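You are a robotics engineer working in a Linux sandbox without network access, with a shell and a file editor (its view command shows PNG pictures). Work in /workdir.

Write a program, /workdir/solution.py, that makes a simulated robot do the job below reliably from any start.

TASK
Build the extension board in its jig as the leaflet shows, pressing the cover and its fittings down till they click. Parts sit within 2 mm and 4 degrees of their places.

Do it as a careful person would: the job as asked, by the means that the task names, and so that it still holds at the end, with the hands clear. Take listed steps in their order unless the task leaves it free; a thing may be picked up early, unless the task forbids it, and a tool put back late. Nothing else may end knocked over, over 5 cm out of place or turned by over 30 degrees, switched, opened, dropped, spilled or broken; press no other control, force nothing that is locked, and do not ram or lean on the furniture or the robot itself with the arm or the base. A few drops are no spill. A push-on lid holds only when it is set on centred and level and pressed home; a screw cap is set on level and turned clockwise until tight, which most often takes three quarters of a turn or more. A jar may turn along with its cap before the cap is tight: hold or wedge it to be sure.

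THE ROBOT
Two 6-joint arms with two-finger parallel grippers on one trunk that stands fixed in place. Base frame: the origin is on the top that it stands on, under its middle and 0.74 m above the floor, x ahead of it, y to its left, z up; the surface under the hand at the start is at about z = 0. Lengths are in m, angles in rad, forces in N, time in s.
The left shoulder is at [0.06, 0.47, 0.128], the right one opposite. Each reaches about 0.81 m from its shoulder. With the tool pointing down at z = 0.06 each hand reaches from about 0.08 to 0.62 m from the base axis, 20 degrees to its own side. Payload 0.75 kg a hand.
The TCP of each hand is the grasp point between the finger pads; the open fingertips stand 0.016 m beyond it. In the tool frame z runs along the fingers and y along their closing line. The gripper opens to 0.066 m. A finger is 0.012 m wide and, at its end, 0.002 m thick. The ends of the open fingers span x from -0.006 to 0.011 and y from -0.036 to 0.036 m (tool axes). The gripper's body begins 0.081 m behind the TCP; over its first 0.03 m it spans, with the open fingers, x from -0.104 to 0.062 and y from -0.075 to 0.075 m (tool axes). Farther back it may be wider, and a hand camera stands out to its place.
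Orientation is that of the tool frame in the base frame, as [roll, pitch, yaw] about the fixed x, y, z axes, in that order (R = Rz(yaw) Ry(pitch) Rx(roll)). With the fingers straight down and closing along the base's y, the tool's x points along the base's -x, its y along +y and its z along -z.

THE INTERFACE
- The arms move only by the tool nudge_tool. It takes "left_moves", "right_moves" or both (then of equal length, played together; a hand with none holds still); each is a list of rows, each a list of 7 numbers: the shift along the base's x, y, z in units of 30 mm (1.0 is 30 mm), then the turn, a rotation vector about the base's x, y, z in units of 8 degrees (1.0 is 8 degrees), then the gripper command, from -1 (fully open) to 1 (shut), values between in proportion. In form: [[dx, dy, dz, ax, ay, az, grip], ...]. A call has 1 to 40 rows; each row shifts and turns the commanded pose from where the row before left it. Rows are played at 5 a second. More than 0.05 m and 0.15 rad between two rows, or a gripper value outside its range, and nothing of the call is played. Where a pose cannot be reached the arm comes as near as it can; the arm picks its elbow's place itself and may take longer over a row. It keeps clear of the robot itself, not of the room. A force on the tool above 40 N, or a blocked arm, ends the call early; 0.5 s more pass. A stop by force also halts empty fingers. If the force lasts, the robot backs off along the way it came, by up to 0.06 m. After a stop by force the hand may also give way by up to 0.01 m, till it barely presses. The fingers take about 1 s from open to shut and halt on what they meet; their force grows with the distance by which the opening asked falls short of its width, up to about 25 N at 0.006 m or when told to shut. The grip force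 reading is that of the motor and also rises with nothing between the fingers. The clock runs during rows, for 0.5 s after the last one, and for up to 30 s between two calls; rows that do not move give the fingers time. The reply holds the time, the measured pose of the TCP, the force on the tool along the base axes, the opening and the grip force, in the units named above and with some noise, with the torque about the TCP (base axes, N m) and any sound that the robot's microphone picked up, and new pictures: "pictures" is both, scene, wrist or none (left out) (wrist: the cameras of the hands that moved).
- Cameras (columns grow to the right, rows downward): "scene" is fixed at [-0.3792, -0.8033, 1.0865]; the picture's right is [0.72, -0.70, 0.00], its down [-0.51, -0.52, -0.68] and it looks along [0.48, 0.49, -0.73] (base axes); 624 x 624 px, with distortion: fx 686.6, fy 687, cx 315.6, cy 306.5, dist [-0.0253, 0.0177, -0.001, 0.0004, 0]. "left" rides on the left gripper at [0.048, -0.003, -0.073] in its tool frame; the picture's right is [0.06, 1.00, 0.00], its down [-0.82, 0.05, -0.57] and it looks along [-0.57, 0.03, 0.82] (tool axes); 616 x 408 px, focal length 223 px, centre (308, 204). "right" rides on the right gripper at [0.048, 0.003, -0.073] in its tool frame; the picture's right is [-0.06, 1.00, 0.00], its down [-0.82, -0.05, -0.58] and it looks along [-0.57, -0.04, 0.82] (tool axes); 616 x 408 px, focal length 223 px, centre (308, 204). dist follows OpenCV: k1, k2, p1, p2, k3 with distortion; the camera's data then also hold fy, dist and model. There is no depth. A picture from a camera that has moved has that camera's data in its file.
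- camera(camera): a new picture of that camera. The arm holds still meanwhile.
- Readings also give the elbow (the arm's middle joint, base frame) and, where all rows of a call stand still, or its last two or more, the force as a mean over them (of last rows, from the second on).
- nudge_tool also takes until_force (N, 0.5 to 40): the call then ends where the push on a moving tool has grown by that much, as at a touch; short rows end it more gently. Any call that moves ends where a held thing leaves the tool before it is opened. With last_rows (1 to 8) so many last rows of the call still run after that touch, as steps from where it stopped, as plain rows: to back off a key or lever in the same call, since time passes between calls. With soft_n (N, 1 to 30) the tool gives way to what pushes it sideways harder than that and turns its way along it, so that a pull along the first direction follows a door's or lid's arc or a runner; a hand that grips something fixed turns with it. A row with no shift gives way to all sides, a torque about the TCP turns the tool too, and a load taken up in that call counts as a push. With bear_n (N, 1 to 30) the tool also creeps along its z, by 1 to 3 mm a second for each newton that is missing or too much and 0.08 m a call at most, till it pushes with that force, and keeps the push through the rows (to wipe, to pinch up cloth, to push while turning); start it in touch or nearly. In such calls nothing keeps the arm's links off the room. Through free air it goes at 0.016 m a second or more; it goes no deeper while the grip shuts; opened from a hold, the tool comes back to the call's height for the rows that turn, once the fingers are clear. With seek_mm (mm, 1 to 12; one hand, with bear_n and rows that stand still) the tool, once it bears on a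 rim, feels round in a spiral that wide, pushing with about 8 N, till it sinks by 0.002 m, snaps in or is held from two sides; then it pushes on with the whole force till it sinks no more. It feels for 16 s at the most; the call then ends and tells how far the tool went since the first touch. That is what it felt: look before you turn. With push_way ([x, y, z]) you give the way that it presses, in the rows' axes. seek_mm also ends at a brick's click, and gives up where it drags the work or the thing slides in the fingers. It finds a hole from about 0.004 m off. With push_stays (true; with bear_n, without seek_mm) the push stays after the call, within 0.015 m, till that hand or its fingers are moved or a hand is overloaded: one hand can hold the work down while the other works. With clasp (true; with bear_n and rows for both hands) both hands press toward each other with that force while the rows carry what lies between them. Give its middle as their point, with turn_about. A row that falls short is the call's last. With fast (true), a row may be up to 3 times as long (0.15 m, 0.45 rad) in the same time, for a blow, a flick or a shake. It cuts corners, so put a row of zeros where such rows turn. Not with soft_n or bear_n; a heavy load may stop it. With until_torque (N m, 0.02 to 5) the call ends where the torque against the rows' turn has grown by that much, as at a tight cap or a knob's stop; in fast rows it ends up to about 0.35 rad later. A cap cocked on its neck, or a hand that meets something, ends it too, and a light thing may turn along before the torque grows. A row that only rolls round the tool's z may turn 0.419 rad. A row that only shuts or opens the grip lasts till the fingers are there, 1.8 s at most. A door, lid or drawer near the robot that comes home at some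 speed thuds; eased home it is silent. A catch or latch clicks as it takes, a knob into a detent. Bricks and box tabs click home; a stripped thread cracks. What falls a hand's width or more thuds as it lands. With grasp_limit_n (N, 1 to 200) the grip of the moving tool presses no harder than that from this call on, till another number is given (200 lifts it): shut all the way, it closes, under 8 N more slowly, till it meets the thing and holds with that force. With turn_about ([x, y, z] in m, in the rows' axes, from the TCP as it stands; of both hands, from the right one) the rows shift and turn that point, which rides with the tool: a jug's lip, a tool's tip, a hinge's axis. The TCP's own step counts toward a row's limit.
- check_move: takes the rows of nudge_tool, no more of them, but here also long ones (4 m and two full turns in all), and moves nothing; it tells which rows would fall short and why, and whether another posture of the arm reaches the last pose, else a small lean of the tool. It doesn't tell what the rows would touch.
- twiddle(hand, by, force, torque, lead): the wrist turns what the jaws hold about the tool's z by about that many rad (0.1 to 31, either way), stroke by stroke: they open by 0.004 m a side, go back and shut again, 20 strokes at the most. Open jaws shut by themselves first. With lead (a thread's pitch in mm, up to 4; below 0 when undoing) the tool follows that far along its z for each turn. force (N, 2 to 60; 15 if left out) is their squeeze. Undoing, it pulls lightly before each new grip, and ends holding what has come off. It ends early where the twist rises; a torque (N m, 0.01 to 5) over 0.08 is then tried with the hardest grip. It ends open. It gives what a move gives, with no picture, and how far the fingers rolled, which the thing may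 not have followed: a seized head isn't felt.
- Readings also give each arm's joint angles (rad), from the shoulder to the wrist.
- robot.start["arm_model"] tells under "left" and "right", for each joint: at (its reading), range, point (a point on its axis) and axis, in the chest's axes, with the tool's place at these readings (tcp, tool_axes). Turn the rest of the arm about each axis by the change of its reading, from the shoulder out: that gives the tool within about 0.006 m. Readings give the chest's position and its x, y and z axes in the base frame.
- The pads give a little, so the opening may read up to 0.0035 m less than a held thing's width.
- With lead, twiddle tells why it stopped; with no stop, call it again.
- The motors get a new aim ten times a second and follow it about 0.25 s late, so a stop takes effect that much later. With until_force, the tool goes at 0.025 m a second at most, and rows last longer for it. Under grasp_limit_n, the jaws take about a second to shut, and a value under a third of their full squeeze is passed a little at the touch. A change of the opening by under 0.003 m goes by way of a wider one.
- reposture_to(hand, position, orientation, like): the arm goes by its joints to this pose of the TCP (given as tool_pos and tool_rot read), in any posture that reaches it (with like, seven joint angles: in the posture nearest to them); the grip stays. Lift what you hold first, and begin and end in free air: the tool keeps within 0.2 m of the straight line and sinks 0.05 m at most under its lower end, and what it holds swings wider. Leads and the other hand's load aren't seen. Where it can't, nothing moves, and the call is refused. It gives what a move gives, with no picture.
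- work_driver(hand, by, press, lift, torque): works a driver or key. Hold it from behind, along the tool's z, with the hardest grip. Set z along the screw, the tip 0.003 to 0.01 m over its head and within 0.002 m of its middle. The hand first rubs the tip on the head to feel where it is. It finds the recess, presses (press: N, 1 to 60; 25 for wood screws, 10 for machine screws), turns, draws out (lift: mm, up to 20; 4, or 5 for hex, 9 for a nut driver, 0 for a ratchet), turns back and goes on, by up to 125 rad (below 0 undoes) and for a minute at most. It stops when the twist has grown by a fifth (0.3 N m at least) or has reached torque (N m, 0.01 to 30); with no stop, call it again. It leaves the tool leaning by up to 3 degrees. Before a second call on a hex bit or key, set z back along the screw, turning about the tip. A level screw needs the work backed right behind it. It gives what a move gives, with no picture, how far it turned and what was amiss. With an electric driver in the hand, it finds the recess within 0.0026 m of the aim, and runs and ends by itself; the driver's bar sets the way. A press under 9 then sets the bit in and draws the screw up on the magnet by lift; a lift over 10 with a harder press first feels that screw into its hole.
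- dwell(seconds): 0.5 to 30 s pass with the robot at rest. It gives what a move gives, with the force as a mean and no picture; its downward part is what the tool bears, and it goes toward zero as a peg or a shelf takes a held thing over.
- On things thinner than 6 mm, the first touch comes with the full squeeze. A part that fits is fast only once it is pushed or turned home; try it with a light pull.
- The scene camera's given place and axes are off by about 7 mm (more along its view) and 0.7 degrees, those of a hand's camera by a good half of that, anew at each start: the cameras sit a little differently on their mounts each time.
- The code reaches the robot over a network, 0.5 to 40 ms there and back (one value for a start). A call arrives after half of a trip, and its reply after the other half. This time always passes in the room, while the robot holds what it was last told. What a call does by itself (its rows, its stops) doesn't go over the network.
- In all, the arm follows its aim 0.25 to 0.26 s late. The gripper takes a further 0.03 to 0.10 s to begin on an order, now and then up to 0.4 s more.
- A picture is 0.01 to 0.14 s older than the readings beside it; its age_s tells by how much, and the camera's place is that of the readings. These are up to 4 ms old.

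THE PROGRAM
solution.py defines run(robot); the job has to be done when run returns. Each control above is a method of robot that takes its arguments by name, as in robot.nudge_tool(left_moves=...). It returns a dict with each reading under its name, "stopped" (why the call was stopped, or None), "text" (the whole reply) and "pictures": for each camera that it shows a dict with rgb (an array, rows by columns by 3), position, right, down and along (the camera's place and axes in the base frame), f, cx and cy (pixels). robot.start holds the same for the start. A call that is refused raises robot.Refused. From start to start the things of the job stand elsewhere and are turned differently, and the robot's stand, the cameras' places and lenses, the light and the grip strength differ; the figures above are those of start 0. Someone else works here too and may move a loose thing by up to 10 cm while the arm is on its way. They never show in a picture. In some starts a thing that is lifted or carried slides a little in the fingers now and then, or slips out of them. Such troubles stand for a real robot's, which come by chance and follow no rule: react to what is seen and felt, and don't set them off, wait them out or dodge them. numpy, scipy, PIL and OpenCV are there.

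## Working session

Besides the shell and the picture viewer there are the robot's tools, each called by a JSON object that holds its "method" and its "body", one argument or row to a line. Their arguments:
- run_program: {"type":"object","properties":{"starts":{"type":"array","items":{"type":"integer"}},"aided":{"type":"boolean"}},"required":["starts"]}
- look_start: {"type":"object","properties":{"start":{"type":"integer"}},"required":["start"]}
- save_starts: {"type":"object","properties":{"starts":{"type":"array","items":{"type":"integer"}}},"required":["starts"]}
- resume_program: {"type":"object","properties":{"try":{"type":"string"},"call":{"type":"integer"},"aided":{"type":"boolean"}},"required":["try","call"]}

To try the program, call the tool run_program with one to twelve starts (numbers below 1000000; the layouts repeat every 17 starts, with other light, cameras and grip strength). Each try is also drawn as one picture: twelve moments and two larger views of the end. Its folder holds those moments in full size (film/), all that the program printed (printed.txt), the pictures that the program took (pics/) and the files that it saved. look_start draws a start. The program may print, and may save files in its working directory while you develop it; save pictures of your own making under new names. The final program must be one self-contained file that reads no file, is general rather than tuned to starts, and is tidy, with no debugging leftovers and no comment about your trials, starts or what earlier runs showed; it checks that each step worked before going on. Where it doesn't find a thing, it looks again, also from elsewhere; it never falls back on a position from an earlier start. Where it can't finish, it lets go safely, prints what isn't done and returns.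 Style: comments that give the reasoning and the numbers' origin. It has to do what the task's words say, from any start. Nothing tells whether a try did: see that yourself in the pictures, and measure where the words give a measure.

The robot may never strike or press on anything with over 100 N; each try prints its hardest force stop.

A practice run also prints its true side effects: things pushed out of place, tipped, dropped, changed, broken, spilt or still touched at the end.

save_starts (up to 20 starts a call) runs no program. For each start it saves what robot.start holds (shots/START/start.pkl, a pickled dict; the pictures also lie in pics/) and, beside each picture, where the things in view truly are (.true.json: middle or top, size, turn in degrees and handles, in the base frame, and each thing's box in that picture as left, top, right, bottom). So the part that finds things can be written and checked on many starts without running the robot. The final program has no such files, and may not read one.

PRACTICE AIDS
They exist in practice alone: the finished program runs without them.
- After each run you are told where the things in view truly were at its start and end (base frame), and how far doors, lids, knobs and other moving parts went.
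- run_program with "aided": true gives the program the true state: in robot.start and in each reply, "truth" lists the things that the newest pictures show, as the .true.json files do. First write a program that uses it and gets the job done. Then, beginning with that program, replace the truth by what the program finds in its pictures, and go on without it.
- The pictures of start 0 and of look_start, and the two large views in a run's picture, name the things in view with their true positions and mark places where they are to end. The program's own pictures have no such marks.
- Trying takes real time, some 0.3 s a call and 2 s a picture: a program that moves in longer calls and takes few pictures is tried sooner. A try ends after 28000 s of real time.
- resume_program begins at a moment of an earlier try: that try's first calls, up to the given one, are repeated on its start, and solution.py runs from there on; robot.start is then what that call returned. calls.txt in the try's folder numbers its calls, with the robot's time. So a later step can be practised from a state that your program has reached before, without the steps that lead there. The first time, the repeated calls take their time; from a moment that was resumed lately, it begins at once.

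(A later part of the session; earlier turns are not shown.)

```bash
cd /workdir && cat src/h_room.py src/f_arm.py
```

```text
from g_calibration import *
#<
# ---------------------------------------------------------------------------------------------
# The room as boxes, the hand as points, and the choice of grasps and ways that keep them apart.
# ---------------------------------------------------------------------------------------------

NEAR = 20       # mm beyond which an obstacle is of no concern
CRUISE = 40     # least height of a travelling hand: over any loose part, wherever it was put
LET_GO = 6      # mm by which the fingers open to leave a part in its place
# What stands of the robot on the table, as (x, y, radius, height): the mast, and for each arm its
# base plate and column.
FIXTURES = ((0, 0, 58, 110), (-25, 0, 57, 600),
            (40, 470, 108, 24), (60, 470, 72, 180), (40, -470, 108, 24), (60, -470, 72, 180))


class Thing:
    """One object with its best known pose."""

    def __init__(self, rest, T):
        self.kind, self.rest, self.T = rest.kind, rest, T
        self.sighting = None     # the best one: (arm, joint angles, pose in the camera)
        self.distance = np.inf   # from which that was taken
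        self.merit = 0           # how well it has matched at best
        self.confirmed = None, 0  # the last picture that it was fitted to, and how well it matched
        self.lead = 0            # by how much its present turn has matched better than any other
        self.doubt = None        # if it may lie tilted: the covariance of its pose, in the base frame
        self.seat = None         # its pose in the board's frame, once it is built in


def box_points(low, high, spacing):
    """Points on the edges and faces of a box."""
    axes = [np.linspace(a, b, int((b - a) / spacing) + 2) for a, b in zip(low, high)]
    points = np.stack(np.meshgrid(*axes), -1).reshape(-1, 3)
    return points[((points == low) | (points == high)).any(1)]


# The gripper's rail, its two camera brackets and the wrist, within the stated outline.
GRIPPER = np.vstack([box_points(low, high, 22) for low, high in (
    ((-28, -76, -111), (28, 76, -66)), ((-104, -26, -125), (64, 26, -72)), ((-45, -45, -230), (45, 45, -125)))])


@functools.lru_cache(64)
def hand_points(gap):
    points = [GRIPPER]
    for side, (mesh, place) in zip(FINGERS, finger_body(gap)):
        root, tip = carry(place, mesh.faces[0][0][::-1]), carry(place, mesh.faces[-1][0])
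        for share in (0, 0.07, 0.14, 0.22, 0.31, 0.42, 0.55, 0.75, 1):
            ring = tip + share * (root - tip)
            points += [ring, (ring + np.roll(ring, 1, 0)) / 2]
        points.append(carriage_corners(gap, side))
    return np.vstack(points)


def load_points(kind):
    return box_points(kind.mesh.low, kind.mesh.high, 14)


def overlap(a, b):
    """Whether two parts are taken to lie deep in each other."""
    def share(inner, outer):
        mesh, points = outer.kind.mesh, carry(inv(outer.T) @ inner.T @ inv(inner.rest.T), inner.rest.probes - 3 * Z)
        return ((points > mesh.low - 3) & (points < mesh.high + 1)).all(1).mean()

    stacked = a.kind is not b.kind and (a.kind in (SHELL, COVER) or b.kind in (SHELL, COVER))
    return bool(a.kind.grips and b.kind.grips) and not stacked and max(share(a, b), share(b, a)) > 0.4


class Room:
    def __init__(self):
        self.things, self.random = [], np.random.default_rng(0)

    @staticmethod
    def holds(points, margin=0):
        """Whether these points lie on the stretch of table that the arms serve."""
        return (np.abs(points[:, 0] - 320) < 350 + margin) & (np.abs(points[:, 1]) < 740 + margin)

    def loose(self, kind):
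        return [thing for thing in self.things if thing.kind is kind and thing.seat is None]

    def built(self):
        return [thing for thing in self.things if thing.seat is not None]

    def height(self, points, kind):
        """The height at which a part's foot would rest at these points."""
        height = np.zeros(len(points))
        for thing in self.things if kind.grips else ():
            if thing.kind in (STAND, BLOCK, JIG) or thing.kind in (SHELL, COVER) and thing.seat is not None:
                low, high = thing.kind.mesh.blocks[0]
                local = carry(inv(thing.T), points[:, :3])[:, :2]
                over = ((local > low[:2]) & (local < high[:2])).all(1)
                sunk = (SLOT if thing.kind is STAND and kind in STRIPS.values()
                        else kind.depth if thing.kind is BLOCK and kind.turns == ROUND else 0)
                height[over] = np.maximum(height[over], thing.T[2, 3] + high[2] - sunk)
        return height

    def dropped(self, kind, T):
        """The pose in which a part comes to lie from T: over all else, with its middle lowest."""
        mesh = kind.mesh
        middle = carry(T, (mesh.low + mesh.high) / 2)
        points = np.vstack([carry(T, mesh.corners + share * (mesh.successors - mesh.corners)) - middle
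                            for share in np.arange(0, 1, min(12 / kind.radius, 0.5))])
        # A brush of 1.5 mm with an edge may be an error of the position, so the part is shrunk by that.
        inner = (points @ T[:3, :3] * (1 - 3 / (mesh.high - mesh.low))) @ T[:3, :3].T + middle
        sky = View.from_above(1)
        below = [(thing.kind.mesh, inv(sky.camera) @ thing.T) for thing in self.things
                 if thing.kind is not LEAFLET and (thing.kind is not kind or thing.seat is not None)]
        ground = np.maximum(sky.camera[2, 3] - sky.cast(below, sky.project(carry(inv(sky.camera), inner)))[1], 0)
        z, a, b = optimize.linprog([1, 0, 0], -np.c_[np.ones(len(points)), points[:, :2]], points[:, 2] - ground,
                                   bounds=[(0, None), (-0.6, 0.6), (-0.6, 0.6)]).x
        return pose(np.r_[middle[:2], z], rot(np.arctan([b, -a, 0]))) @ pose(-middle) @ T

    def obstacles(self, skip=()):
        """Boxes, some with rounded upright edges: (pose of the middle, half size, rounding)."""
        boxes = [(flat(x, y), (0, 0, height), radius) for x, y, radius, height in FIXTURES]
        for thing in self.things:
            if thing.kind is LEAFLET:  # its leaning face and its prop, 8 mm thicker than they are
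                face = thing.T @ pose(turn=rot(-X * LEAFLET_LEAN))
                boxes += [(face @ pose((0, 5, 153)), (218, 13, 161), 0),
                          (thing.T @ pose((0, 140, 0)), (218, 61, 150), 0)]
            elif thing not in skip:
                boxes += [(thing.T @ pose((low + high) / 2), (high - low) / 2, 0)
                          for low, high in thing.kind.mesh.blocks]
        return Obstacles(boxes)

    def free_spots(self, thing, rest):
        """Poses on bare table near a thing, with 25 mm round it for the fingers."""
        corners = carry(rest.T, thing.kind.mesh.corners)
        half = np.r_[corners.max(0)[:2] + 15, 0]
        ground, obstacles = box_points(5 * Z - half, 5 * Z + half, 12), self.obstacles([thing])
        places = [(x, y) for x in range(120, 500, 30) for y in range(-570, 571, 30)]
        spots = []
        for x, y in sorted(places, key=lambda place: np.linalg.norm(thing.T[:2, 3] - place)):
            yaw = self.random.uniform(0, np.pi)
            for turn in (yaw, yaw + QUARTER):
                if (obstacles.gaps(carry(flat(x, y, 0, turn), ground))[1:] > 10).all():
                    spots += [flat(x, y, 0, turn + half_turn) @ rest.T for half_turn in (0, np.pi)]
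            if len(spots) >= (80 if rest.upright else 8):
                break
        return spots


class Obstacles:
    def __init__(self, boxes):
        poses, self.halves, self.roundings = (np.array(column, float) for column in zip(*boxes))
        self.turns, self.middles = poses[:, :3, :3], poses[:, :3, 3]
        self.extents = np.einsum("bij,bj->bi", np.abs(self.turns), self.halves) + NEAR + self.roundings[:, None]

    def gaps(self, points):
        """The points' least distance from the table and from each box near them."""
        gaps, low, high = [points[:, 2].min()], points.min(0), points.max(0)
        for b in np.flatnonzero(((self.middles - self.extents < high) & (self.middles + self.extents > low)).all(1)):
            near = points[(np.abs(points - self.middles[b]) < self.extents[b]).all(1)]
            if len(near):
                out = np.abs((near - self.middles[b]) @ self.turns[b]) - self.halves[b]
                side = (np.hypot(*np.maximum(out[:, :2], 0).T) + np.minimum(out[:, :2].max(1), 0)
                        - self.roundings[b])
                out = np.c_[side, out[:, 2]]
                gaps.append((np.hypot(*np.maximum(out, 0).T) + np.minimum(out.max(1), 0)).min())
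        return np.array(gaps)

    def crowding(self, points):
        """A cost that is slight for gaps over 4 mm and grows steeply as they close."""
        return np.exp(np.minimum((2 - self.gaps(points)) / 1.2, 12)).sum()


def raised(T, height):
    return pose(Z * height) @ T


def joint_path(arm, corners):
    """Joint angles through these postures, in rows of at most 25 mm and 0.11 rad."""
    path = []
    for a, b in zip(corners, corners[1:]):
        poses = [arm.tool_at(a + share * (b - a)) for share in np.linspace(0, 1, 5)]
        steps = np.array([to_twist(inv(p) @ q) for p, q in zip(poses, poses[1:])])
        count = int(4 * max(np.linalg.norm(steps[:, :3], axis=1).max() / 25,
                            np.linalg.norm(steps[:, 3:], axis=1).max() / 0.11) + 0.99)
        path += [a + (b - a) * k / count for k in range(1, count + 1)]
    return path or corners[-1:]


def plan_way(arm, goal, obstacles, points):
    """The shortest of many ways to a pose that keeps `points` of the tool 15 mm off everything."""
    random = np.random.default_rng(0)

    def clearance(path):
        cloud = np.vstack([carry(arm.tool_at(q), points) for q in path])
        return min(obstacles.gaps(cloud).min(), cloud[:, 2].min() - CRUISE + 15)

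    def above(T, q, height):
        higher = arm.joints(arm.within_reach(raised(T, height))) if height > 0 else q
        return q + wrap(higher - q)

    # From close quarters the way leads straight up first; into them, straight down.
    ends = (arm.tool, arm.q), (goal, arm.joints(goal))
    clear = [max((above(T, q, height) for height in range(0, 90, 10)), key=lambda q: min(clearance([q]), 12))
             for T, q in ends]
    wanted, heights = min(15, clearance(clear) - 2), [arm.tool_at(q)[2, 3] for q in clear]
    ways = [clear]
    for level in min(heights) + np.arange(0, 200, 12):
        up, down = (above(T, q, max(level, height) - T[2, 3]) for (T, q), height in zip(ends, heights))
        ways.append([up, down])
        for _ in range(12):
            # Detours, with the wrist's roll done early, late or at a spot where a long part has room.
            waist = (up[0] + down[0]) / 2 + random.uniform(-1, 1) * (abs(up[0] - down[0]) / 2 + 0.3)
            place = arm.shoulder * [1, 1, 0] + rot(Z * waist) @ [random.uniform(190, 520), 0, level]
            via = arm.joints(arm.within_reach(pose(place, DOWN)))
            rolls = [np.r_[via[:5], up[5] + share * (down[5] - up[5])]
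                     for share in np.sort(np.clip(random.uniform(-0.7, 1.7, 2), 0, 1))]
            ways.append([up, *rolls, down])

    def length(corners):
        places = [arm.tool_at(q)[:3, 3] for q in (clear[0], *corners, clear[1])]
        return np.linalg.norm(np.diff(places, axis=0) * [1, 1, 2], axis=1).sum()

    best = (-np.inf, None)
    for corners in sorted(ways, key=length):
        room = clearance(joint_path(arm, [clear[0], *corners, clear[1]]))
        best = max(best, (room, corners), key=lambda entry: entry[0])
        if best[0] >= wanted:
            break
    if best[0] < min(wanted, 3):
        raise Setback(f"the {arm.hand} arm has no clear way")
    return joint_path(arm, [arm.q, *best[1], ends[1][1]])


class Grasp:
    """One way to hold a part: `tool` is the tool's pose in the part's frame."""

    def __init__(self, tips, turn, width, lean, cost):
        self.width, self.cost = width, cost
        self.tool = pose(tips, rot(Z * turn) @ rot(Y * lean) @ DOWN) @ pose(-FINGERTIP)


@functools.cache
def grasps_of(kind, upright):
    """An upright part is held as it will be built in; a fallen one anyhow, by its upper part."""
    if upright:
        slides = np.array([0, -0.5, 0.5, -1, 1]) * kind.slide if kind.slide else [0]
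        # The corner of a leaning fingertip, 5 mm from its middle, hangs lower.
        return [Grasp(kind.grip_at + [slide, 0, 5 * abs(np.sin(lean))], turn + flip, width, lean, (slide / 35) ** 2)
                for turn, width in kind.grips for flip in (0, np.pi)
                for lean in np.arange(-36, 37, 6) * DEG for slide in slides]
    grips = [(QUARTER, 16)] if kind in STRIPS.values() else kind.grips  # a strip's tab, by its ends
    return [Grasp(kind.grip_at + 4 * Z - rot(Z * (turn + flip)) @ rot(Y * lean) @ Z * depth,
                  turn + flip, width, lean, cost)
            for turn, width in grips for flip in (0, np.pi) for lean in np.arange(-180, 180, 5) * DEG
            for depth, cost in ((3, 0), (1, 1.5), (-1, 5))]


def strain(arm, T):
    """A cost for leaning and for working near a joint's end, here and 30 mm higher."""
    lean = np.pi - tilt_of(T)
    if lean > 56 * DEG:  # the gripper's body would meet the table
        return np.inf
    spare = min(arm.spare(T), arm.spare(raised(T, 30)))
    return np.inf if spare < 0.03 else 0.06 / spare + (lean / (17 * DEG)) ** 2


Transfer = collections.namedtuple("Transfer", "cost arm grasp opening target")


def plan_transfer(arms, thing, targets, obstacles, kept=None):
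    """The best way to bring a thing to one of `targets`. The grasp of the `kept` one is preferred."""
    options = []
    for arm, grasp in itertools.product(arms, grasps_of(thing.kind, thing.rest.upright)):
        cost = grasp.cost + strain(arm, thing.T @ grasp.tool) - (bool(kept) and kept[1:3] == (arm, grasp))
        if cost < np.inf:
            options += [(cost + strain(arm, T @ grasp.tool), arm, grasp, T) for T in targets]

    @functools.cache
    def taking(grasp):
        """The fingers like 6 mm a side for coming down, and make do with 3.5."""
        openings = [(penalty, min(grasp.width + extra, WIDEST)) for extra, penalty in ((12, 0), (7, 0.7))]
        return min((penalty + obstacles.crowding(carry(thing.T @ grasp.tool, hand_points(opening))), opening)
                   for penalty, opening in openings)

    best = Transfer(np.inf, None, None, None, None)
    for cost, arm, grasp, T in sorted(options, key=lambda option: option[0]):
        if cost >= best.cost:
            break
        cost += taking(grasp)[0]
        if cost < best.cost:
            leaving = raised(T, 2.5 * thing.kind.clicks) @ grasp.tool
            cost += obstacles.crowding(carry(leaving, hand_points(grasp.width + LET_GO)))
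        if cost < best.cost:
            best = Transfer(cost, arm, grasp, taking(grasp)[1], T)
    return best
from e_kinematics import *
#<
# ---------------------------------------------------------------------------------------------
# One arm. Its joints are springs with friction, so each is aimed beyond its goal by its sag and by
# what friction holds back. Rows only shift the robot's aim, so `aim` is an estimate of it, which
# every miss corrects.
# ---------------------------------------------------------------------------------------------

DESCENT = np.array([1, 1, 1, 0, -1, 1])                 # the way each joint turns in a fine approach
STIFFNESS = np.array([43, 265, 227, 78, 37, 10]) * 1e3  # N mm per rad
WIDEST = 66                                             # mm between the open fingers


class Setback(Exception):
    """A step did not go as planned; the job recovers and tries that step again."""


def sag(q):
    """How far the weight of upper arm, forearm and hand turns the joints from their aim."""
    upper, fore, hand = np.sin(np.cumsum(q[[1, 2, 4]]) + [0.2, 0, 0])
    return np.array([0, 17 * upper + 9 * fore + 4 * hand, 12 * fore, 0, 5 * hand, 0]) / 1000


def aim_for(q, ways):
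    """The aim that brings the joints to q, turning these ways. Friction grows with the load."""
    friction = np.array([4, 3, 5, 2, 1.5, 6]) / 1000 + np.abs(sag(q)) * [0, 0.45, 0.25, 0, 0, 0]
    return q - sag(q) + ways * friction


def finger_body(gap):
    return [(mesh, pose(Y * side * gap / 2)) for side, mesh in FINGERS.items()]


def carriage_corners(gap, side):
    """The bracket that joins a finger to the gripper's rail, in the tool's frame."""
    outline = ((17, -38), (25.5, -47), (29, -56), (22, -66), (-24, -66), (-19, -38))
    return np.array([[x, side * (gap / 2 + y), z] for x, z in outline for y in (4.5, 35)])


class Arm:
    def __init__(self, robot, hand):
        self.robot, self.hand = robot, hand
        self.side = 1 if hand == "left" else -1
        self.shoulder = np.array([60.0, 470 * self.side, 128])
        self.offsets = np.zeros(6)  # the true angles less the read ones
        self.ways = np.zeros(6)     # the way in which each joint has turned last
        self.adrift = False         # whether the robot has changed its aim by itself
        self.opening, self.heard = WIDEST, ""
        self.held, self.width = None, 0  # (thing, its pose in the tool), and the gap that it leaves
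        self.anchor = None               # its pose in the camera as it was taken, or after a slide
        self.read(robot.start)
        self.aim = self.q - sag(self.q)
        picture = robot.start["pictures"][hand]
        axes = Rotation.from_matrix(np.transpose([picture[name] for name in ("right", "down", "along")]))
        self.mount = inv(self.tool) @ pose(1000 * np.array(picture["position"]), axes.as_matrix())

    def read(self, reply):
        turn = Rotation.from_euler("xyz", reply[self.hand + "_tool_rot"]).as_matrix()
        # The joint angles are read in coarse steps; the tool's pose gives them more finely.
        self.q = inverse(self.shoulder, pose(1000 * np.array(reply[self.hand + "_tool_pos"]), turn))
        self.gap = 1000 * reply[self.hand + "_finger_gap"]
        self.reply = reply

    def tool_at(self, q, screws=None):
        return forward(self.shoulder, q + self.offsets, screws)

    @property
    def tool(self):
        return self.tool_at(self.q)

    def carry_along(self):
        if self.held:
            thing, in_tool = self.held
            thing.T = self.tool @ in_tool

    def joints(self, T):
        """The readings at which the tool truly has this pose, with the wrist's roll wrapped."""
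        return wrap(inverse(self.shoulder, T) - self.offsets)

    def spare(self, T):
        """The least angle by which a joint could still turn at this pose; negative out of reach."""
        q = self.joints(T)
        return min((q - LOWEST).min(), (HIGHEST - q).min())

    def within_reach(self, T, reach=592):
        """The pose, drawn level toward the shoulder if the wrist would be farther than `reach`."""
        wrist = T[:3, 3] - HAND * T[:3, 2] - self.shoulder
        share = np.sqrt(max(reach ** 2 - wrist[2] ** 2, 1)) / np.hypot(*wrist[:2])
        return pose(wrist * [1, 1, 0] * min(share - 1, 0)) @ T

    def holds(self):
        """Whether the thing that was taken is still between the fingers."""
        return self.held is not None and abs(self.gap - self.width) < 4

    def nudge(self, rows, picture=False, **options):
        """Plays rows of [shift, turn] in the robot's units and tells why they were stopped, if so."""
        grip = float(np.clip(1 - 2 * self.opening / WIDEST, -1, 1))
        self.read(self.robot.nudge_tool(**{self.hand + "_moves": [[*row, grip] for row in rows]},
                                        pictures="wrist" if picture else "none", **options))
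        self.carry_along()
        self.heard += " " + (self.reply.get("heard") or "")
        return self.reply["stopped"]

    def play(self, aims, rest=0, picture=False):
        """Plays one row for each aim and `rest` still ones."""
        rows, before = [], forward(self.shoulder, self.aim)
        for aim in list(aims) + [aims[-1] if len(aims) else self.aim] * rest:
            self.aim, after = aim, forward(self.shoulder, aim)
            shift, turn = (after - before)[:3, 3], rotvec(after[:3, :3] @ before[:3, :3].T)
            count = 1 + int(max(np.linalg.norm(shift) / 48, np.linalg.norm(turn) / 0.145))  # a row's limits
            rows += [np.r_[shift / 30 / count, turn / (8 * DEG) / count].tolist()] * count
            before = after
        for first in range(0, len(rows), 40):
            why = self.nudge(rows[first:first + 40], picture and first + 40 >= len(rows))
            if why:
                # The robot now aims at where it was stopped, and the arm settles round that.
                self.nudge([[0] * 6] * 4)
                self.aim, self.ways, self.adrift = self.q - sag(self.q), np.zeros(6), True
                raise Setback(f"the {self.hand} arm was {why}")
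            if self.held and not self.holds():
                self.adrift = True
                raise Setback(f"the {self.hand} hand has lost its load")

    def learn(self, wanted, share):
        """Friction explains a miss of 0.02 rad at most; more than that is a touch."""
        self.aim = self.aim - share * np.clip(wrap(wanted - self.q), -0.02, 0.02)

    def follow(self, path, picture=False):
        """Moves through free air along joint angles, a row for each. It ends 2 mm or so off."""
        aims = []
        for before, q in zip([self.q, *path], path):
            self.ways = np.where(np.abs(q - before) > 0.002, np.sign(q - before), self.ways)
            aims.append(aim_for(q, self.ways))
        self.play(aims, 1 + picture, picture)
        if self.adrift or np.abs(wrap(path[-1] - self.q)).max() > 0.08:
            trace('EV adrift', 1000 * wrap(path[-1] - self.q))  #dev
            self.aim, self.adrift = aim_for(self.q, self.ways), False
        else:
            self.learn(path[-1], 0.3)

    def line(self, goal, step):
        """Joint angles along the straight way to a pose, `step` mm or 4 degrees apart."""
        start = self.tool
        shift, turn = (goal - start)[:3, 3], rotvec(goal[:3, :3] @ start[:3, :3].T)
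        count = int(max(np.linalg.norm(shift) / step, np.linalg.norm(turn) / (4 * DEG))) + 1
        path = [self.joints(pose(start[:3, 3] + share * shift, rot(share * turn) @ start[:3, :3]))
                for share in np.arange(1, count + 1) / count]
        return np.unwrap([self.q] + path, axis=0)[1:]

    def move(self, goal, step=10, picture=False):
        self.follow(self.line(goal, step), picture)

    def home_in(self, goal, tolerance, point=FINGERTIP):
        """Brings `point` of the tool to within `tolerance` mm of the upright line through its place.

        Small corrections are lost in the friction, but a whole approach repeats to 1 mm or better.
        So the aim backs off upward and sideways till every joint has turned round, and comes again.
        """
        q, self.ways = self.joints(goal), DESCENT
        end = forward(self.shoulder, aim_for(q, DESCENT))
        back = 20 * Z + 0.016 * np.cross(end[:3, 3] - self.shoulder, Z)
        stuck = 0
        for tries in range(9):
            self.play([inverse(self.shoulder, self.within_reach(pose(share * back) @ end, 603))
                       for share in (1, 1, 0.65, 0.38, 0.18, 0.06, 0)], 1)
            self.learn(q, max(0.7 - 0.15 * tries, 0.4))  # later misses are mostly scatter
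            miss = carry(goal, point) - carry(self.tool, point)
            turn = np.linalg.norm(rotvec(goal[:3, :3] @ self.tool[:3, :3].T) * [0.5, 0.5, 1])
            trace('home', miss, turn / DEG)  #dev
            if max(np.hypot(*miss[:2]), abs(miss[2]) - 2, turn / (0.7 * DEG)) < tolerance + 0.07 * tries:
                break
            stuck = stuck + 1 if miss[2] < -2.5 else 0
            if stuck == 3:
                self.adrift = True
                raise Setback(f"something is in the way of the {self.hand} hand")

    def lower(self, depth):
        """Goes straight down by `depth` mm and tells how many are left if something stops it.

        The aim leads by 6 mm at most, which presses with about 5 N.
        """
        top, start, asked, went = self.tool[2, 3], forward(self.shoulder, self.aim), 0, 0
        while depth - went > 0.4 and asked - went < 4.5:
            step = min(depth - went + 0.2, 6 - (asked - went))
            sunk = asked + np.linspace(0, step, int(step / 1.5) + 2)[1:]
            self.play([inverse(self.shoulder, pose(-Z * s) @ start) for s in sunk], 1)
            asked, went = asked + step, top - self.tool[2, 3]
        return depth - went

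    def seek(self):
        """Has the robot feel round for the hole under the held part and push the part down it."""
        why = self.nudge([[0] * 6] * 2, bear_n=5, seek_mm=4, push_way=[0, 0, -1])
        trace('EV seek', why and why[24:60], self.reply.get(f'the {self.hand} tool went since the first touch'))  #dev
        self.aim, self.ways, self.adrift = self.q, np.zeros(6), True

    def pushed(self, aim, force):
        """An aim changed so that the joints' springs add a force straight down at the fingertips."""
        screws = []
        tip = carry(self.tool_at(self.q, screws), FINGERTIP)
        return aim + np.array(screws) @ np.r_[-Z, np.cross(tip, -Z)] * force / STIFFNESS

    def grip(self, opening, picture=False):
        """The fingers take a second for their whole way and may start late; a row lasts 0.2 s."""
        rows = 2 + int(5 * abs(opening - self.opening) / WIDEST)
        self.opening = opening
        self.play([], rows, picture)

    def view(self, fingers=False):
        """A picture from here, less what the gripper hides (but for `fingers`, its blades)."""
        if self.hand not in (self.reply.get("pictures") or ()):
            self.play([], 1, picture=True)
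        view = View(self.reply["pictures"][self.hand], self.tool @ self.mount)
        view.arm, view.q = self, self.q
        mask = np.zeros(view.hidden.shape, np.uint8)
        hulls = [carriage_corners(self.gap, side) for side in FINGERS]
        if not fingers:
            hulls += [carry(place, mesh.corners) for mesh, place in finger_body(self.gap)]
        for corners in hulls:
            uv = np.clip(view.project(carry(inv(self.mount), corners)), -3000, 3000)
            cv2.fillConvexPoly(mask, cv2.convexHull(uv.round().astype(np.int32)), 1)
        view.hidden = cv2.dilate(mask, np.ones((5, 5), np.uint8)) > 0
        return view
```

```bash
cd /workdir && cat src/a_geom.py src/b_mesh.py src/e_kinematics.py src/g_calibration.py; cat build.py dev.py ev.sh lg.py w1.py w2.py ed.py; ls runs
```

```text
import collections
import functools
import itertools

import cv2
import numpy as np
from scipy import ndimage, optimize
from scipy.spatial.transform import Rotation

from dev import trace, tw, truth_of  #dev
DEG = np.pi / 180


# ---------------------------------------------------------------------------------------------
# Poses: 4 x 4 matrices in mm. A twist is [shift in mm, rotation vector in rad].
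# ---------------------------------------------------------------------------------------------

def rot(vector):
    return cv2.Rodrigues(np.array(vector, float))[0]


def pose(place=(0, 0, 0), turn=None):
    T = np.eye(4)
    T[:3, 3] = place
    if turn is not None:
        T[:3, :3] = turn
    return T


def flat(x, y, z=0.0, yaw=0.0):
    return pose((x, y, z), rot((0, 0, yaw)))


def inv(T):
    return pose(-T[:3, :3].T @ T[:3, 3], T[:3, :3].T)


def carry(T, points):
    return np.asarray(points, float) @ T[:3, :3].T + T[:3, 3]


def rotvec(R):
    return Rotation.from_matrix(R).as_rotvec()


def from_twist(twist):
    return pose(twist[:3], rot(twist[3:6]))


def to_twist(T):
    return np.r_[T[:3, 3], rotvec(T[:3, :3])]


def adjoint(T):
    """Turns a twist given in the frame T into the same motion in T's parent frame."""
    A = np.kron(np.eye(2), T[:3, :3])
    A[:3, 3:] = np.cross(T[:3, 3], T[:3, :3], axisb=0, axisc=0)
    return A


def reframe(T, doubt):
    """The covariance of a twist that is given in the frame T, in T's parent frame."""
    return adjoint(T) @ doubt @ adjoint(T).T


def yaw_of(T):
    return np.arctan2(T[1, 0] - T[0, 1], T[0, 0] + T[1, 1])


def tilt_of(T):
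    return np.arccos(np.clip(T[2, 2], -1, 1))


def wrap(angle):
    return (angle + np.pi) % (2 * np.pi) - np.pi


def spread(shift, turn):
    """Covariance of a twist from standard deviations in mm and degrees."""
    return np.diag(np.r_[np.broadcast_to(shift, 3), np.broadcast_to(turn, 3) * DEG] ** 2)
from a_geom import *
#<
# ---------------------------------------------------------------------------------------------
# Meshes
# ---------------------------------------------------------------------------------------------

def oblong(length, width, z, x=0.0, y=0.0, radius=0.0):
    """A level, anticlockwise outline; rounded corners get two facets each."""
    points = []
    for quarter, (sx, sy) in enumerate(((1, 1), (-1, 1), (-1, -1), (1, -1))):
        for angle in (np.array([0, 0.5, 1]) + quarter) * np.pi / 2 if radius else [0]:
            points.append([x + sx * (length / 2 - radius) + radius * np.cos(angle),
                           y + sy * (width / 2 - radius) + radius * np.sin(angle), z])
    return np.array(points)


def circle(radius, z, x=0.0, y=0.0, sides=16):
    angles = np.arange(sides) * 2 * np.pi / sides
    radius = radius * (1 + (np.pi / sides) ** 2 / 3)  # gives the polygon the circle's area
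    return np.c_[x + radius * np.cos(angles), y + radius * np.sin(angles), np.full(sides, z)]


class Mesh:
    """Convex coloured faces, some with convex holes, their edges, and a box round each solid."""

    def __init__(self):
        self.faces, self.colours, self.blocks = [], [], []

    def face(self, outline, colour, holes=()):
        self.faces.append([np.asarray(outline, float), *holes])
        self.colours.append(colour)

    def skin(self, rings, colour):
        """Walls between outlines. Going upward they face out, going downward they line a hole."""
        for low, high in zip(rings, rings[1:]):
            for i in range(len(low)):
                self.face([low[i - 1], low[i], high[i], high[i - 1]], colour)

    def solid(self, rings, colour, holes=()):
        self.face(rings[0][::-1], colour)
        self.skin(rings, colour)
        self.face(rings[-1], colour, holes)
        self.blocks.append((np.vstack(rings).min(0), np.vstack(rings).max(0)))

    def mark(self, outline, colour):
        """A flat patch of colour. Its outline is returned, to be cut out of the face round it."""
        self.face(outline, colour)
        return outline

    def pit(self, outline, depth, wall, floor=None):
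        """Lines a hole. Its outline is returned, to be cut out of the face round it."""
        self.skin([outline, outline - [0, 0, depth]], wall)
        if floor is not None:
            self.face(outline - [0, 0, depth], floor)
        return outline

    def box(self, length, width, bottom, top, colour, x=0.0, y=0.0):
        self.solid([oblong(length, width, z, x, y) for z in (bottom, top)], colour)

    def done(self):
        self.colours = np.array(self.colours, float)
        outlines = [rings[0] for rings in self.faces]
        normals = np.array([np.cross(o, np.roll(o, -1, 0)).sum(0) for o in outlines])
        self.normals = normals / np.linalg.norm(normals, axis=1)[:, None]
        self.anchors = np.array([o[0] for o in outlines])
        rings = [ring for face in self.faces for ring in face]
        self.corners = np.vstack(rings)
        self.successors = np.vstack([np.roll(ring, -1, 0) for ring in rings])
        bounds = np.cumsum([0] + [len(ring) for ring in rings])
        spans = iter(zip(bounds, bounds[1:]))
        self.spans = [[slice(*next(spans)) for _ in face] for face in self.faces]
        self.starts = np.array([span[0].start for span in self.spans])
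        shared = {}
        for f, span in enumerate(self.spans):
            for i in range(span[0].start, span[-1].stop):
                ends = (tuple(self.corners[i].round(3)), tuple(self.successors[i].round(3)))
                shared.setdefault(frozenset(ends), []).append((i, f))
        self.edges = np.array([users[0][0] for users in shared.values()])
        self.sides = np.array([(users[0][1], users[-1][1]) for users in shared.values()])
        a, b = self.sides.T
        self.sharp = ((a == b) | ((self.normals[a] * self.normals[b]).sum(1) < 0.8)
                      | (self.colours[a] != self.colours[b]).any(1))
        self.low, self.high = self.corners.min(0), self.corners.max(0)
        return self
from d_vision import *
#<
# ---------------------------------------------------------------------------------------------
# Kinematics, with the lengths and ranges of robot.start["arm_model"]. Joint angles count from the
# upright arm, about the axes below, so that both arms share one model.
# ---------------------------------------------------------------------------------------------

X, Y, Z = np.eye(3)
UPPER_ARM, FOREARM, HAND = np.array([59.5, 0, 300]), 300, 199.7
CHAIN = ((Z, 0 * Z), (Y, UPPER_ARM), (Y, FOREARM * Z), (Z, 0 * Z), (Y, 0 * Z), (Z, HAND * Z))
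# The true ranges less a margin for the sag. The wrist is kept bent, clear of its singular posture.
LOWEST = np.array([-2.9, -1.7, 0.4, -1.5, 0.15, -2.98])
HIGHEST = np.array([2.9, 1.15, 3.03, 1.5, 2.14, 2.98])
DOWN = np.diag([-1.0, 1, -1])  # fingers straight down, closing along y


def forward(shoulder, q, screws=None):
    """The tool's pose. A list given as `screws` receives each joint's twist in the base frame."""
    place, turn = shoulder, np.eye(3)
    for (axis, link), angle in zip(CHAIN, q):
        if screws is not None:
            screws.append(np.r_[np.cross(place, turn @ axis), turn @ axis])
        turn = turn @ rot(axis * angle)
        place = place + turn @ link
    return pose(place, turn)


def inverse(shoulder, T):
    """The joint angles for a tool pose, elbow up. Out of reach, the elbow comes out straight."""
    x, y, height = T[:3, 3] - HAND * T[:3, 2] - shoulder
    upper, offset = np.linalg.norm(UPPER_ARM), np.arctan2(UPPER_ARM[0], UPPER_ARM[2])
    cosine = (x * x + y * y + height ** 2 - upper ** 2 - FOREARM ** 2) / (2 * upper * FOREARM)
    bend, waist = np.arccos(np.clip(cosine, -1, 1)), np.arctan2(y, x)
    lean = (np.arctan2(np.hypot(x, y), height)
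            - np.arctan2(FOREARM * np.sin(bend), upper + FOREARM * np.cos(bend)))
    M = rot(-Y * (lean + bend)) @ rot(-Z * waist) @ T[:3, :3]
    return np.array([waist, lean - offset, bend + offset, np.arctan2(M[1, 2], M[0, 2]),
                     np.arccos(np.clip(M[2, 2], -1, 1)), np.arctan2(M[2, 1], -M[2, 0])])
from f_arm import *
#<
# ---------------------------------------------------------------------------------------------
# Calibration. The hands lie degrees from where they are read, as if each joint had an offset. The
# offsets, the cameras' mounts and the jig's place are solved for together, from every sighting of
# the fingers, of the jig and of large things that lie level on the table.
# ---------------------------------------------------------------------------------------------

OFFSET_DOUBT = np.array([25, 12, 12, 60, 15, 35]) / 1000  # rad; adds up to the stated 2 to 6 degrees
MOUNT_DOUBT = np.r_[2.5, 2.5, 4.5, np.full(3, 0.3 * DEG)]  # the stated error of a hand camera
JITTER = spread(0.35, 0.15)                                # of a camera; what offsets cannot explain


class Calibration:
    def __init__(self, arms):
        self.arms, self.mounts, self.sightings = arms, [arm.mount for arm in arms], []
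        self.prior = np.r_[np.tile(np.r_[OFFSET_DOUBT, MOUNT_DOUBT], 2), 1e3, 1e3, 10] ** -2.0
        self.state, self.covariance = np.zeros(27), np.diag(1 / self.prior)

    @property
    def jig(self):
        x, y, yaw = self.state[24:]
        return flat(x, y, 0, yaw)

    def sensitivity(self, arm, q, seen, landmark):
        """The pose of a body `seen` by a camera, and the slope of its misfit with the state."""
        screws, J, first = [], np.zeros((6, 27)), 12 * self.arms.index(arm)
        J[:, first + 6:first + 12] = adjoint(inv(seen))
        if landmark == "fingers":
            return arm.mount @ seen, J
        T = arm.tool_at(q, screws) @ arm.mount @ seen
        J[:, first:first + 6] = adjoint(inv(T)) @ np.transpose(screws)
        if landmark == "jig":
            J[:2, 24:26], J[5, 26] = -self.jig[:2, :2].T, -1
        return T, J

    def doubt(self, view, seen, landmark=None):
        """How unsure the calibration leaves a body's pose in the camera, as a twist of the body."""
        J = self.sensitivity(view.arm, view.q, seen, landmark)[1]
        return J @ self.covariance @ J.T + reframe(inv(seen), JITTER)

    def add(self, view, fit, landmark):
        """Takes in a fit of the "fingers", of the "jig", or of a thing on the "table"."""
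        # The fit leans on its expected pose; that is taken out again, so that nothing counts twice.
        noise = np.linalg.inv(fit.information + np.linalg.inv(spread(30, 20)))
        seen = fit.T @ from_twist(noise @ fit.gradient)
        noise += reframe(inv(fit.T), JITTER)
        if landmark == "table":
            noise += spread((1e3, 1e3, 0.3), (0.2, 0.2, 1e3))
        self.sightings.append((view.arm, view.q, seen, landmark, np.linalg.inv(noise)))
        for fresh in (True, False):
            self.improve(fresh)
        view.camera = view.arm.tool_at(view.q) @ view.arm.mount

    def improve(self, fresh):
        """A Gauss-Newton step. Outliers count less; a `fresh` sighting is given its chance first."""
        normal, pull = np.diag(self.prior), self.prior * self.state * (np.arange(27) < 24)
        for sighting in self.sightings:
            arm, q, seen, landmark, weight = sighting
            T, J = self.sensitivity(arm, q, seen, landmark)
            nominal = {"fingers": np.eye(4), "jig": self.jig, "table": flat(*T[:2, 3], 0, yaw_of(T))}
            miss = to_twist(inv(nominal[landmark]) @ T)
            if not (fresh and sighting is self.sightings[-1]):
                weight = weight / (1 + miss @ weight @ miss / 12)
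            normal, pull = normal + J.T @ weight @ J, pull + J.T @ weight @ miss
        self.covariance = np.linalg.inv(normal)
        self.state -= self.covariance @ pull
        for arm, mount, values in zip(self.arms, self.mounts, self.state[:24].reshape(2, 12)):
            arm.offsets, arm.mount = values[:6].copy(), mount @ from_twist(values[6:])
import glob,sys
out=[]
for i,f in enumerate(sorted(glob.glob('/workdir/src/[a-z]_*.py'))):
    s=open(f).read(); out.append((s.split('#<\n',1)[1] if i else s).strip('\n'))
s='\n\n\n'.join(out)+'\n'
if len(sys.argv)>1 and sys.argv[1]=='dev': s="import sys; sys.path.insert(0,'/workdir')\n"+s
else: s=''.join(l for l in s.splitlines(True) if not l.rstrip().endswith('#dev'))
compile(s,'solution.py','exec'); open('/workdir/solution.py','w').write(s); print(len(s.splitlines()),'lines')
"""Development helpers: logging proxy."""
import pickle, time, copy, numpy as np
class Logged:
    def __init__(s,robot):
        s._r=robot; s.Refused=robot.Refused; s.start=robot.start; s.log=[('start',{},s._slim(robot.start),None)]; s.note=None
    def _slim(s,r):
        r=dict(r)
        if r.get('pictures'):
            import cv2
            r['pictures']={c:{**{a:b for a,b in p.items() if a!='rgb'},'png':cv2.imencode('.png',np.ascontiguousarray(p['rgb']))[1]} for c,p in r['pictures'].items()}
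        return r
    def __getattr__(s,n):
        def f(**k):
            try: r=getattr(s._r,n)(**k)
            except s.Refused as e:
                s.log.append((n,k,{'refused':str(e)},None)); raise
            s.log.append((n,copy.deepcopy(k),s._slim(r),copy.deepcopy(s.note() if callable(s.note) else s.note))); return r
        return f
    def save(s): pickle.dump(s.log,open('log.pkl','wb'))
def load(run):
    import cv2
    L=pickle.load(open(f'/workdir/runs/{run}/log.pkl','rb'))
    class P(dict):
        def __missing__(s,k):
            if k=='rgb': return cv2.imdecode(s['png'],1)
            raise KeyError(k)
    for n,k,r,_ in L:
        if r.get('pictures'): r['pictures']={c:P(p) for c,p in r['pictures'].items()}
    return L
TRACE=[None,None]
def fmt(a):
    if isinstance(a,(float,np.floating)): return '%.2f'%a
    if isinstance(a,np.ndarray): return '['+' '.join('%.1f'%x for x in a.ravel())+']'
    if isinstance(a,(tuple,list)): return '('+' '.join(fmt(x) for x in a)+')'
    return str(a)
def trace(*a):
    if TRACE[0]: print(len(TRACE[1].log)-1,*[fmt(x) for x in a],file=TRACE[0],flush=True)
def tw(T):
    from scipy.spatial.transform import Rotation
    return np.r_[T[:3,3],Rotation.from_matrix(T[:3,:3]).as_rotvec(degrees=True)]
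def devrun(robot,Job):
    import traceback
    robot=Logged(robot); TRACE[:]=open('trace.txt','w'),robot; t0=time.process_time()
    try:
        s=Job(robot); s.kind='survey'
        robot.note=lambda:(s.kind,s.phase,[(x.kind.name,x.T.copy(),x.seat) for x in s.room.things],[(a.offsets,a.mount,a.held and a.held[1]) for a in s.arms])
        s.run()
    except BaseException: trace('EV crash',traceback.format_exc()); print('crash')
    finally: trace('end',time.process_time()-t0); robot.save()
NAMES={'shell':'white lower shell','red strip':'red contact strip','green strip':'green contact strip','black strip':'black contact strip','cover':'blue cover','socket':'socket insert','switch':'switch module'}
def truth_of(thing,reply):
    """truth minus belief of a thing: centre (base axes), yaw, true tilt"""
    k=thing.kind; c=thing.T[:3,:3]@((k.mesh.low+k.mesh.high)/2)+thing.T[:3,3]
    ts=[t for t in reply.get('truth') or () if t['name']==NAMES.get(k.name,k.name)]
    if not ts: return None
    t=min(ts,key=lambda t:np.linalg.norm(1000*np.array(t['centre'])-c)); T=thing.T
    per=360/k.turns; y=(t['yaw']-np.degrees(np.arctan2(T[1,0]-T[0,1],T[0,0]+T[1,1]))+per/2)%per-per/2
    return np.r_[1000*np.array(t['centre'])-c,y*(k.turns<3),t['tilt'],np.degrees(np.arccos(min(T[2,2],1)))]
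#!/bin/bash
# ev.sh RUNPREFIX : events of each start
for d in /workdir/runs/$1*; do echo "## $(basename $d) $(grep -c '==' $d/trace.txt) steps, last: $(grep '==' $d/trace.txt | tail -1) $(tail -1 $d/trace.txt) $(cat $d/printed.txt | head -2 | cut -c1-150)"; grep -E "^[0-9]+ (EV|lost)|Error|^  File" $d/trace.txt | grep -v "${3:-zzzz}" | cut -c1-150 | head -${2:-14}; done
"""lg.py RUN from to [name]: readings per call"""
import sys; from rv import *
L=dev.load(sys.argv[1]); nm=sys.argv[4] if len(sys.argv)>4 else None
for i in range(int(sys.argv[2]),int(sys.argv[3])+1):
    n,k,r,note=L[i]; h='left' if 'left_moves' in k else 'right'; rows=np.array(k[h+'_moves'])
    P=np.array(r[h+'_tool_pos'])*1000
    ts=[(t['centre'],t['yaw'],t['tilt']) for t in r.get('truth') or () if nm and nm in t['name']]
    ts=ts and min(ts,key=lambda t:np.linalg.norm(1000*np.array(t[0])-P))
    print(i,note[1],len(rows),(rows[:,:3].sum(0)*30).round(1),P.round(1),r[h+'_contact_force'],round(r[h+'_finger_gap']*1000,1),r.get('heard') or '',ts or '')
"""w1.py RUN calls... : logged pictures with the believed poses drawn in."""
import sys; from rv import *
NAMES={k.name:k for k in SOUGHT}
def show(run,calls,out='v/a.png',cols=2,scale=1.3,draw=True):
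    L=dev.load(run); ims=[]
    for v in views(run):
        if v.i in calls:
            note=L[min(v.i+1,len(L)-1)][3]
            items=[(NAMES[n].mesh,inv(v.camera)@T) for n,T,s in note[2] if n!='leaflet'] if draw else []
            im=overlay(v,items,scale); cv2.putText(im,str(v.i),(3,18),0,.6,(0,255,255),2); ims.append(im)
    tile(ims,cols,out)
if __name__=='__main__':
    a=sys.argv[2:]; show(sys.argv[1],[int(x) for x in a if x.isdigit()],draw='raw' not in a,cols=3 if 'small' in a else 2,scale=.85 if 'small' in a else 1.3)
"""w2.py RUN x0 y0 x1 y1 scale cols calls...: raw crops, and with believed poses"""
import sys; from rv import *
NAMES={k.name:k for k in SOUGHT}
run=sys.argv[1]; roi=[int(a) for a in sys.argv[2:6]]; sc=float(sys.argv[6]); cols=int(sys.argv[7]); calls=[int(a) for a in sys.argv[8:] if a.isdigit()]
L=dev.load(run); ims=[]
for v in views(run):
    if v.i in calls:
        note=L[min(v.i+1,len(L)-1)][3]
        items=[(NAMES[n].mesh,inv(v.camera)@T) for n,T,s in note[2] if n!='leaflet']
        im=overlay(v,[],sc,roi); cv2.putText(im,str(v.i),(3,18),0,.6,(0,255,255),2); ims.append(im)
        if 'model' in sys.argv:
            r=cv2.resize(np.clip(255*(render(v,items)/255)**.8,0,255).astype(np.uint8),None,fx=sc,fy=sc,interpolation=cv2.INTER_CUBIC); x0,y0,x1,y1=[int(a*sc) for a in roi]; ims.append(r[y0:y1,x0:x1])
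        if 'edges' in sys.argv: ims.append(overlay(v,items,sc,roi))
tile(ims,cols,'v/a.png')
def sub(f,a,b,n=1):
    f='/workdir/src/'+f; s=open(f).read(); assert s.count(a)>=1,(f,a); open(f,'w').write(s.replace(a,b,n))
def between(f,a,b,new):
    f='/workdir/src/'+f; s=open(f).read(); i=s.index(a); j=s.index(b,i) if b else len(s); open(f,'w').write(s[:i]+new+s[j:])
002_start5
003_start5
004_start2
004_start5
005_start5
006_start0
006_start2
006_start7
007_start0
008_start0
009_start0
010_start0
011_start1
011_start2
011_start3
011_start4
011_start5
011_start7
011_start8
011_start9
012_start17
012_start18
013_start5
014_start5
015_start5
016_start5
017_start17
017_start18
017_start19
017_start20
018_start20
018_start5
019_start20
020_start20
021_start17
021_start18
021_start19
021_start20
022_start17
022_start19
022_start20
022_start21
022_start22
022_start23
```

```bash
cd /workdir && sed -n 250,282p src/j_lookout.py; cat rv.py; awk '$1>=340' runs/022_start19/trace.txt | cut -c1-170 | head -40
```

```text
        return [(thing.kind.mesh, inv(view.camera) @ thing.T) for thing in self.room.things if thing not in without]

    def see_in_hand(self, arm, pushed=False):
        """Measures the held part's pose in the tool, and tells how well the picture matches it.

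        The camera cannot tell a part that hangs lower from one shifted toward it. But its weight only
        lets a part sink and pivot between the pads; it is shifted only when it has been `pushed`.
        """
        view, thing = arm.view(), arm.held[0]
        kind, tips = thing.kind, inv(arm.mount @ arm.anchor) @ pose(FINGERTIP)
        up = arm.tool[2, :3]
        grip = tips @ pose(turn=rot(Y * np.arctan2(-up[0], -up[2])))  # y between the pads, z downward
        if arm.gap < 20:  # between close fingers, a part's top lies in their shadow
            view.toplight = 0.1
        pivot = 5 if pushed or kind.radius > 80 else 1
        held, slid = (fit_body(view, kind.body, arm.anchor, reframe(grip, doubt), self.scene(view, [thing]))
                      for doubt in (spread((0.4, 0.3, 0.2), (0.2, 0.3, 0.6)),
                                    spread((2 if pushed else 0.3, 0.3, 3), (0.3, pivot, 0.7))))
        trace('hand', held.quality, slid.quality, held.count, tw(inv(arm.anchor @ grip) @ held.T @ grip), tw(inv(arm.anchor @ grip) @ slid.T @ grip), arm.gap)  #dev
        if slid.quality > max(held.quality + 0.1, 0.3):
            trace('EV slid')  #dev
            arm.anchor, held = slid.T, slid
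        arm.held = thing, arm.mount @ (held.T if held.quality > 0.25 else arm.anchor)
        arm.carry_along()
        trace('truth', truth_of(thing, arm.reply))  #dev
        return held.quality

    def in_place(self, view, thing):
        """Whether a picture shows a part at its seat, and not better at some pose beside it."""
        self.register(view)
        kind, seen = thing.kind, inv(view.camera) @ thing.T
        # A part that has caught on a rim has one end up by its depth.
        tilt = min(np.degrees(kind.depth / kind.radius), 12)
"""Views of a logged run, with the calibration that the run had (or none)."""
from vis import *
from h_room import *
from lay import truth,shot_truth,KIND
class R: pass
def arms_of(L):
    r=R(); r.start=L[0][2]; return [Arm(r,h) for h in('left','right')]
def views(run,logged=True):
    L=dev.load(run); arms=arms_of(L)
    for i,(n,k,r,note) in enumerate(L):
        for j,a in enumerate(arms):
            if a.hand in (r.get('pictures') or {}):
                a.read(r)
                if logged and i+1<len(L) and L[i+1][3]: a.offsets,a.mount=L[i+1][3][3][j][:2]
                v=a.view(); v.i,v.note,v.reply=i,note,r; yield v
341 press 3 [-0.1 0.5 1.6] ()
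342 press 7 [0.1 0.6 1.4] ()
343 press 11 [-0.1 0.3 0.6] (snap)
345 == fuse holder 849.10
345 plan fuse holder left 0.72 26 [364.6 171.0 0.0] [3.5 -2.0 -24.5 0.0 0.0 150.0] [286.3 129.4 40.7]
346 reg 0.36 563 [-0.5 0.5 -1.4 -0.4 0.2 0.0]
346 board 0.38 258 [0.5 0.1 0.2 0.0 0.0 0.1]
346 reject fuse holder 0 0.96 0.39 47 16.87 [364.5 170.6 0.0]
346 EV setback fuse holder hover the fuse holder is not where it was
346 == fuse holder 852.50
348 reg 0.38 596 [-0.7 0.4 -1.7 -0.3 0.3 0.0]
348 board 0.35 307 [0.5 0.2 -0.0 0.0 -0.0 0.1]
348 reject fuse holder 0 0.93 0.41 43 2.66 [362.7 172.3 0.0]
349 reg 0.47 399 [-1.3 0.8 -0.6 0.1 0.1 0.0]
349 board 0.48 180 [0.3 0.3 0.0 0.0 0.0 0.1]
349 fit leaflet 0 0.72 0.34 399 21.28 [520.7 39.0 0.0]
349 fit fuse holder 0 0.87 0.49 24 2.42 [364.7 171.0 0.0]
349 new fuse holder 0 1.41 [364.9 172.2 -0.0]
349 plan fuse holder left 0.75 26 [364.9 172.2 0.0] [-3.5 2.0 -24.5 0.0 0.0 -30.0] [286.6 130.2 40.8]
350 reg 0.38 879 [-0.5 -0.0 -0.3 0.0 -0.0 -0.0]
350 board 0.35 423 [0.2 0.3 -0.1 -0.0 -0.1 0.1]
350 reject fuse holder 0 0.89 0.31 45 4.52 [366.2 170.8 0.0]
350 EV setback fuse holder hover the fuse holder is not where it was
350 == fuse holder 867.20
352 reg 0.35 985 [-0.2 0.1 0.1 0.0 -0.0 -0.0]
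352 board 0.32 509 [0.2 0.2 -0.1 -0.0 -0.1 0.1]
352 reject fuse holder 0 0.87 0.36 42 2.31 [366.3 170.9 0.0]
354 reg 0.47 646 [-1.2 0.9 -0.6 0.1 0.2 0.1]
354 board 0.46 351 [0.1 0.3 -0.0 -0.0 -0.0 0.1]
354 fit fuse holder 0 0.88 0.50 25 2.50 [364.4 170.9 0.0]
354 new fuse holder 0 1.43 [364.6 172.5 -0.0]
354 plan fuse holder left 0.83 26 [364.6 172.5 0.0] [3.5 -2.0 -24.5 0.0 0.0 150.0] [286.5 130.3 40.7]
355 reg 0.37 705 [-0.2 -0.5 0.5 -0.3 -0.0 -0.1]
355 board 0.33 411 [0.1 0.5 0.1 0.0 -0.0 0.1]
355 reject fuse holder 0 0.97 0.45 47 5.57 [364.6 171.7 0.0]
355 EV setback fuse holder hover the fuse holder is not where it was
355 == fuse holder 885.60
357 reg 0.38 727 [-0.1 -0.1 0.0 -0.2 0.1 0.0]
357 board 0.35 442 [0.1 0.5 -0.0 -0.0 -0.0 0.1]
357 reject fuse holder 0 0.95 0.43 43 2.82 [362.4 171.7 0.0]
```

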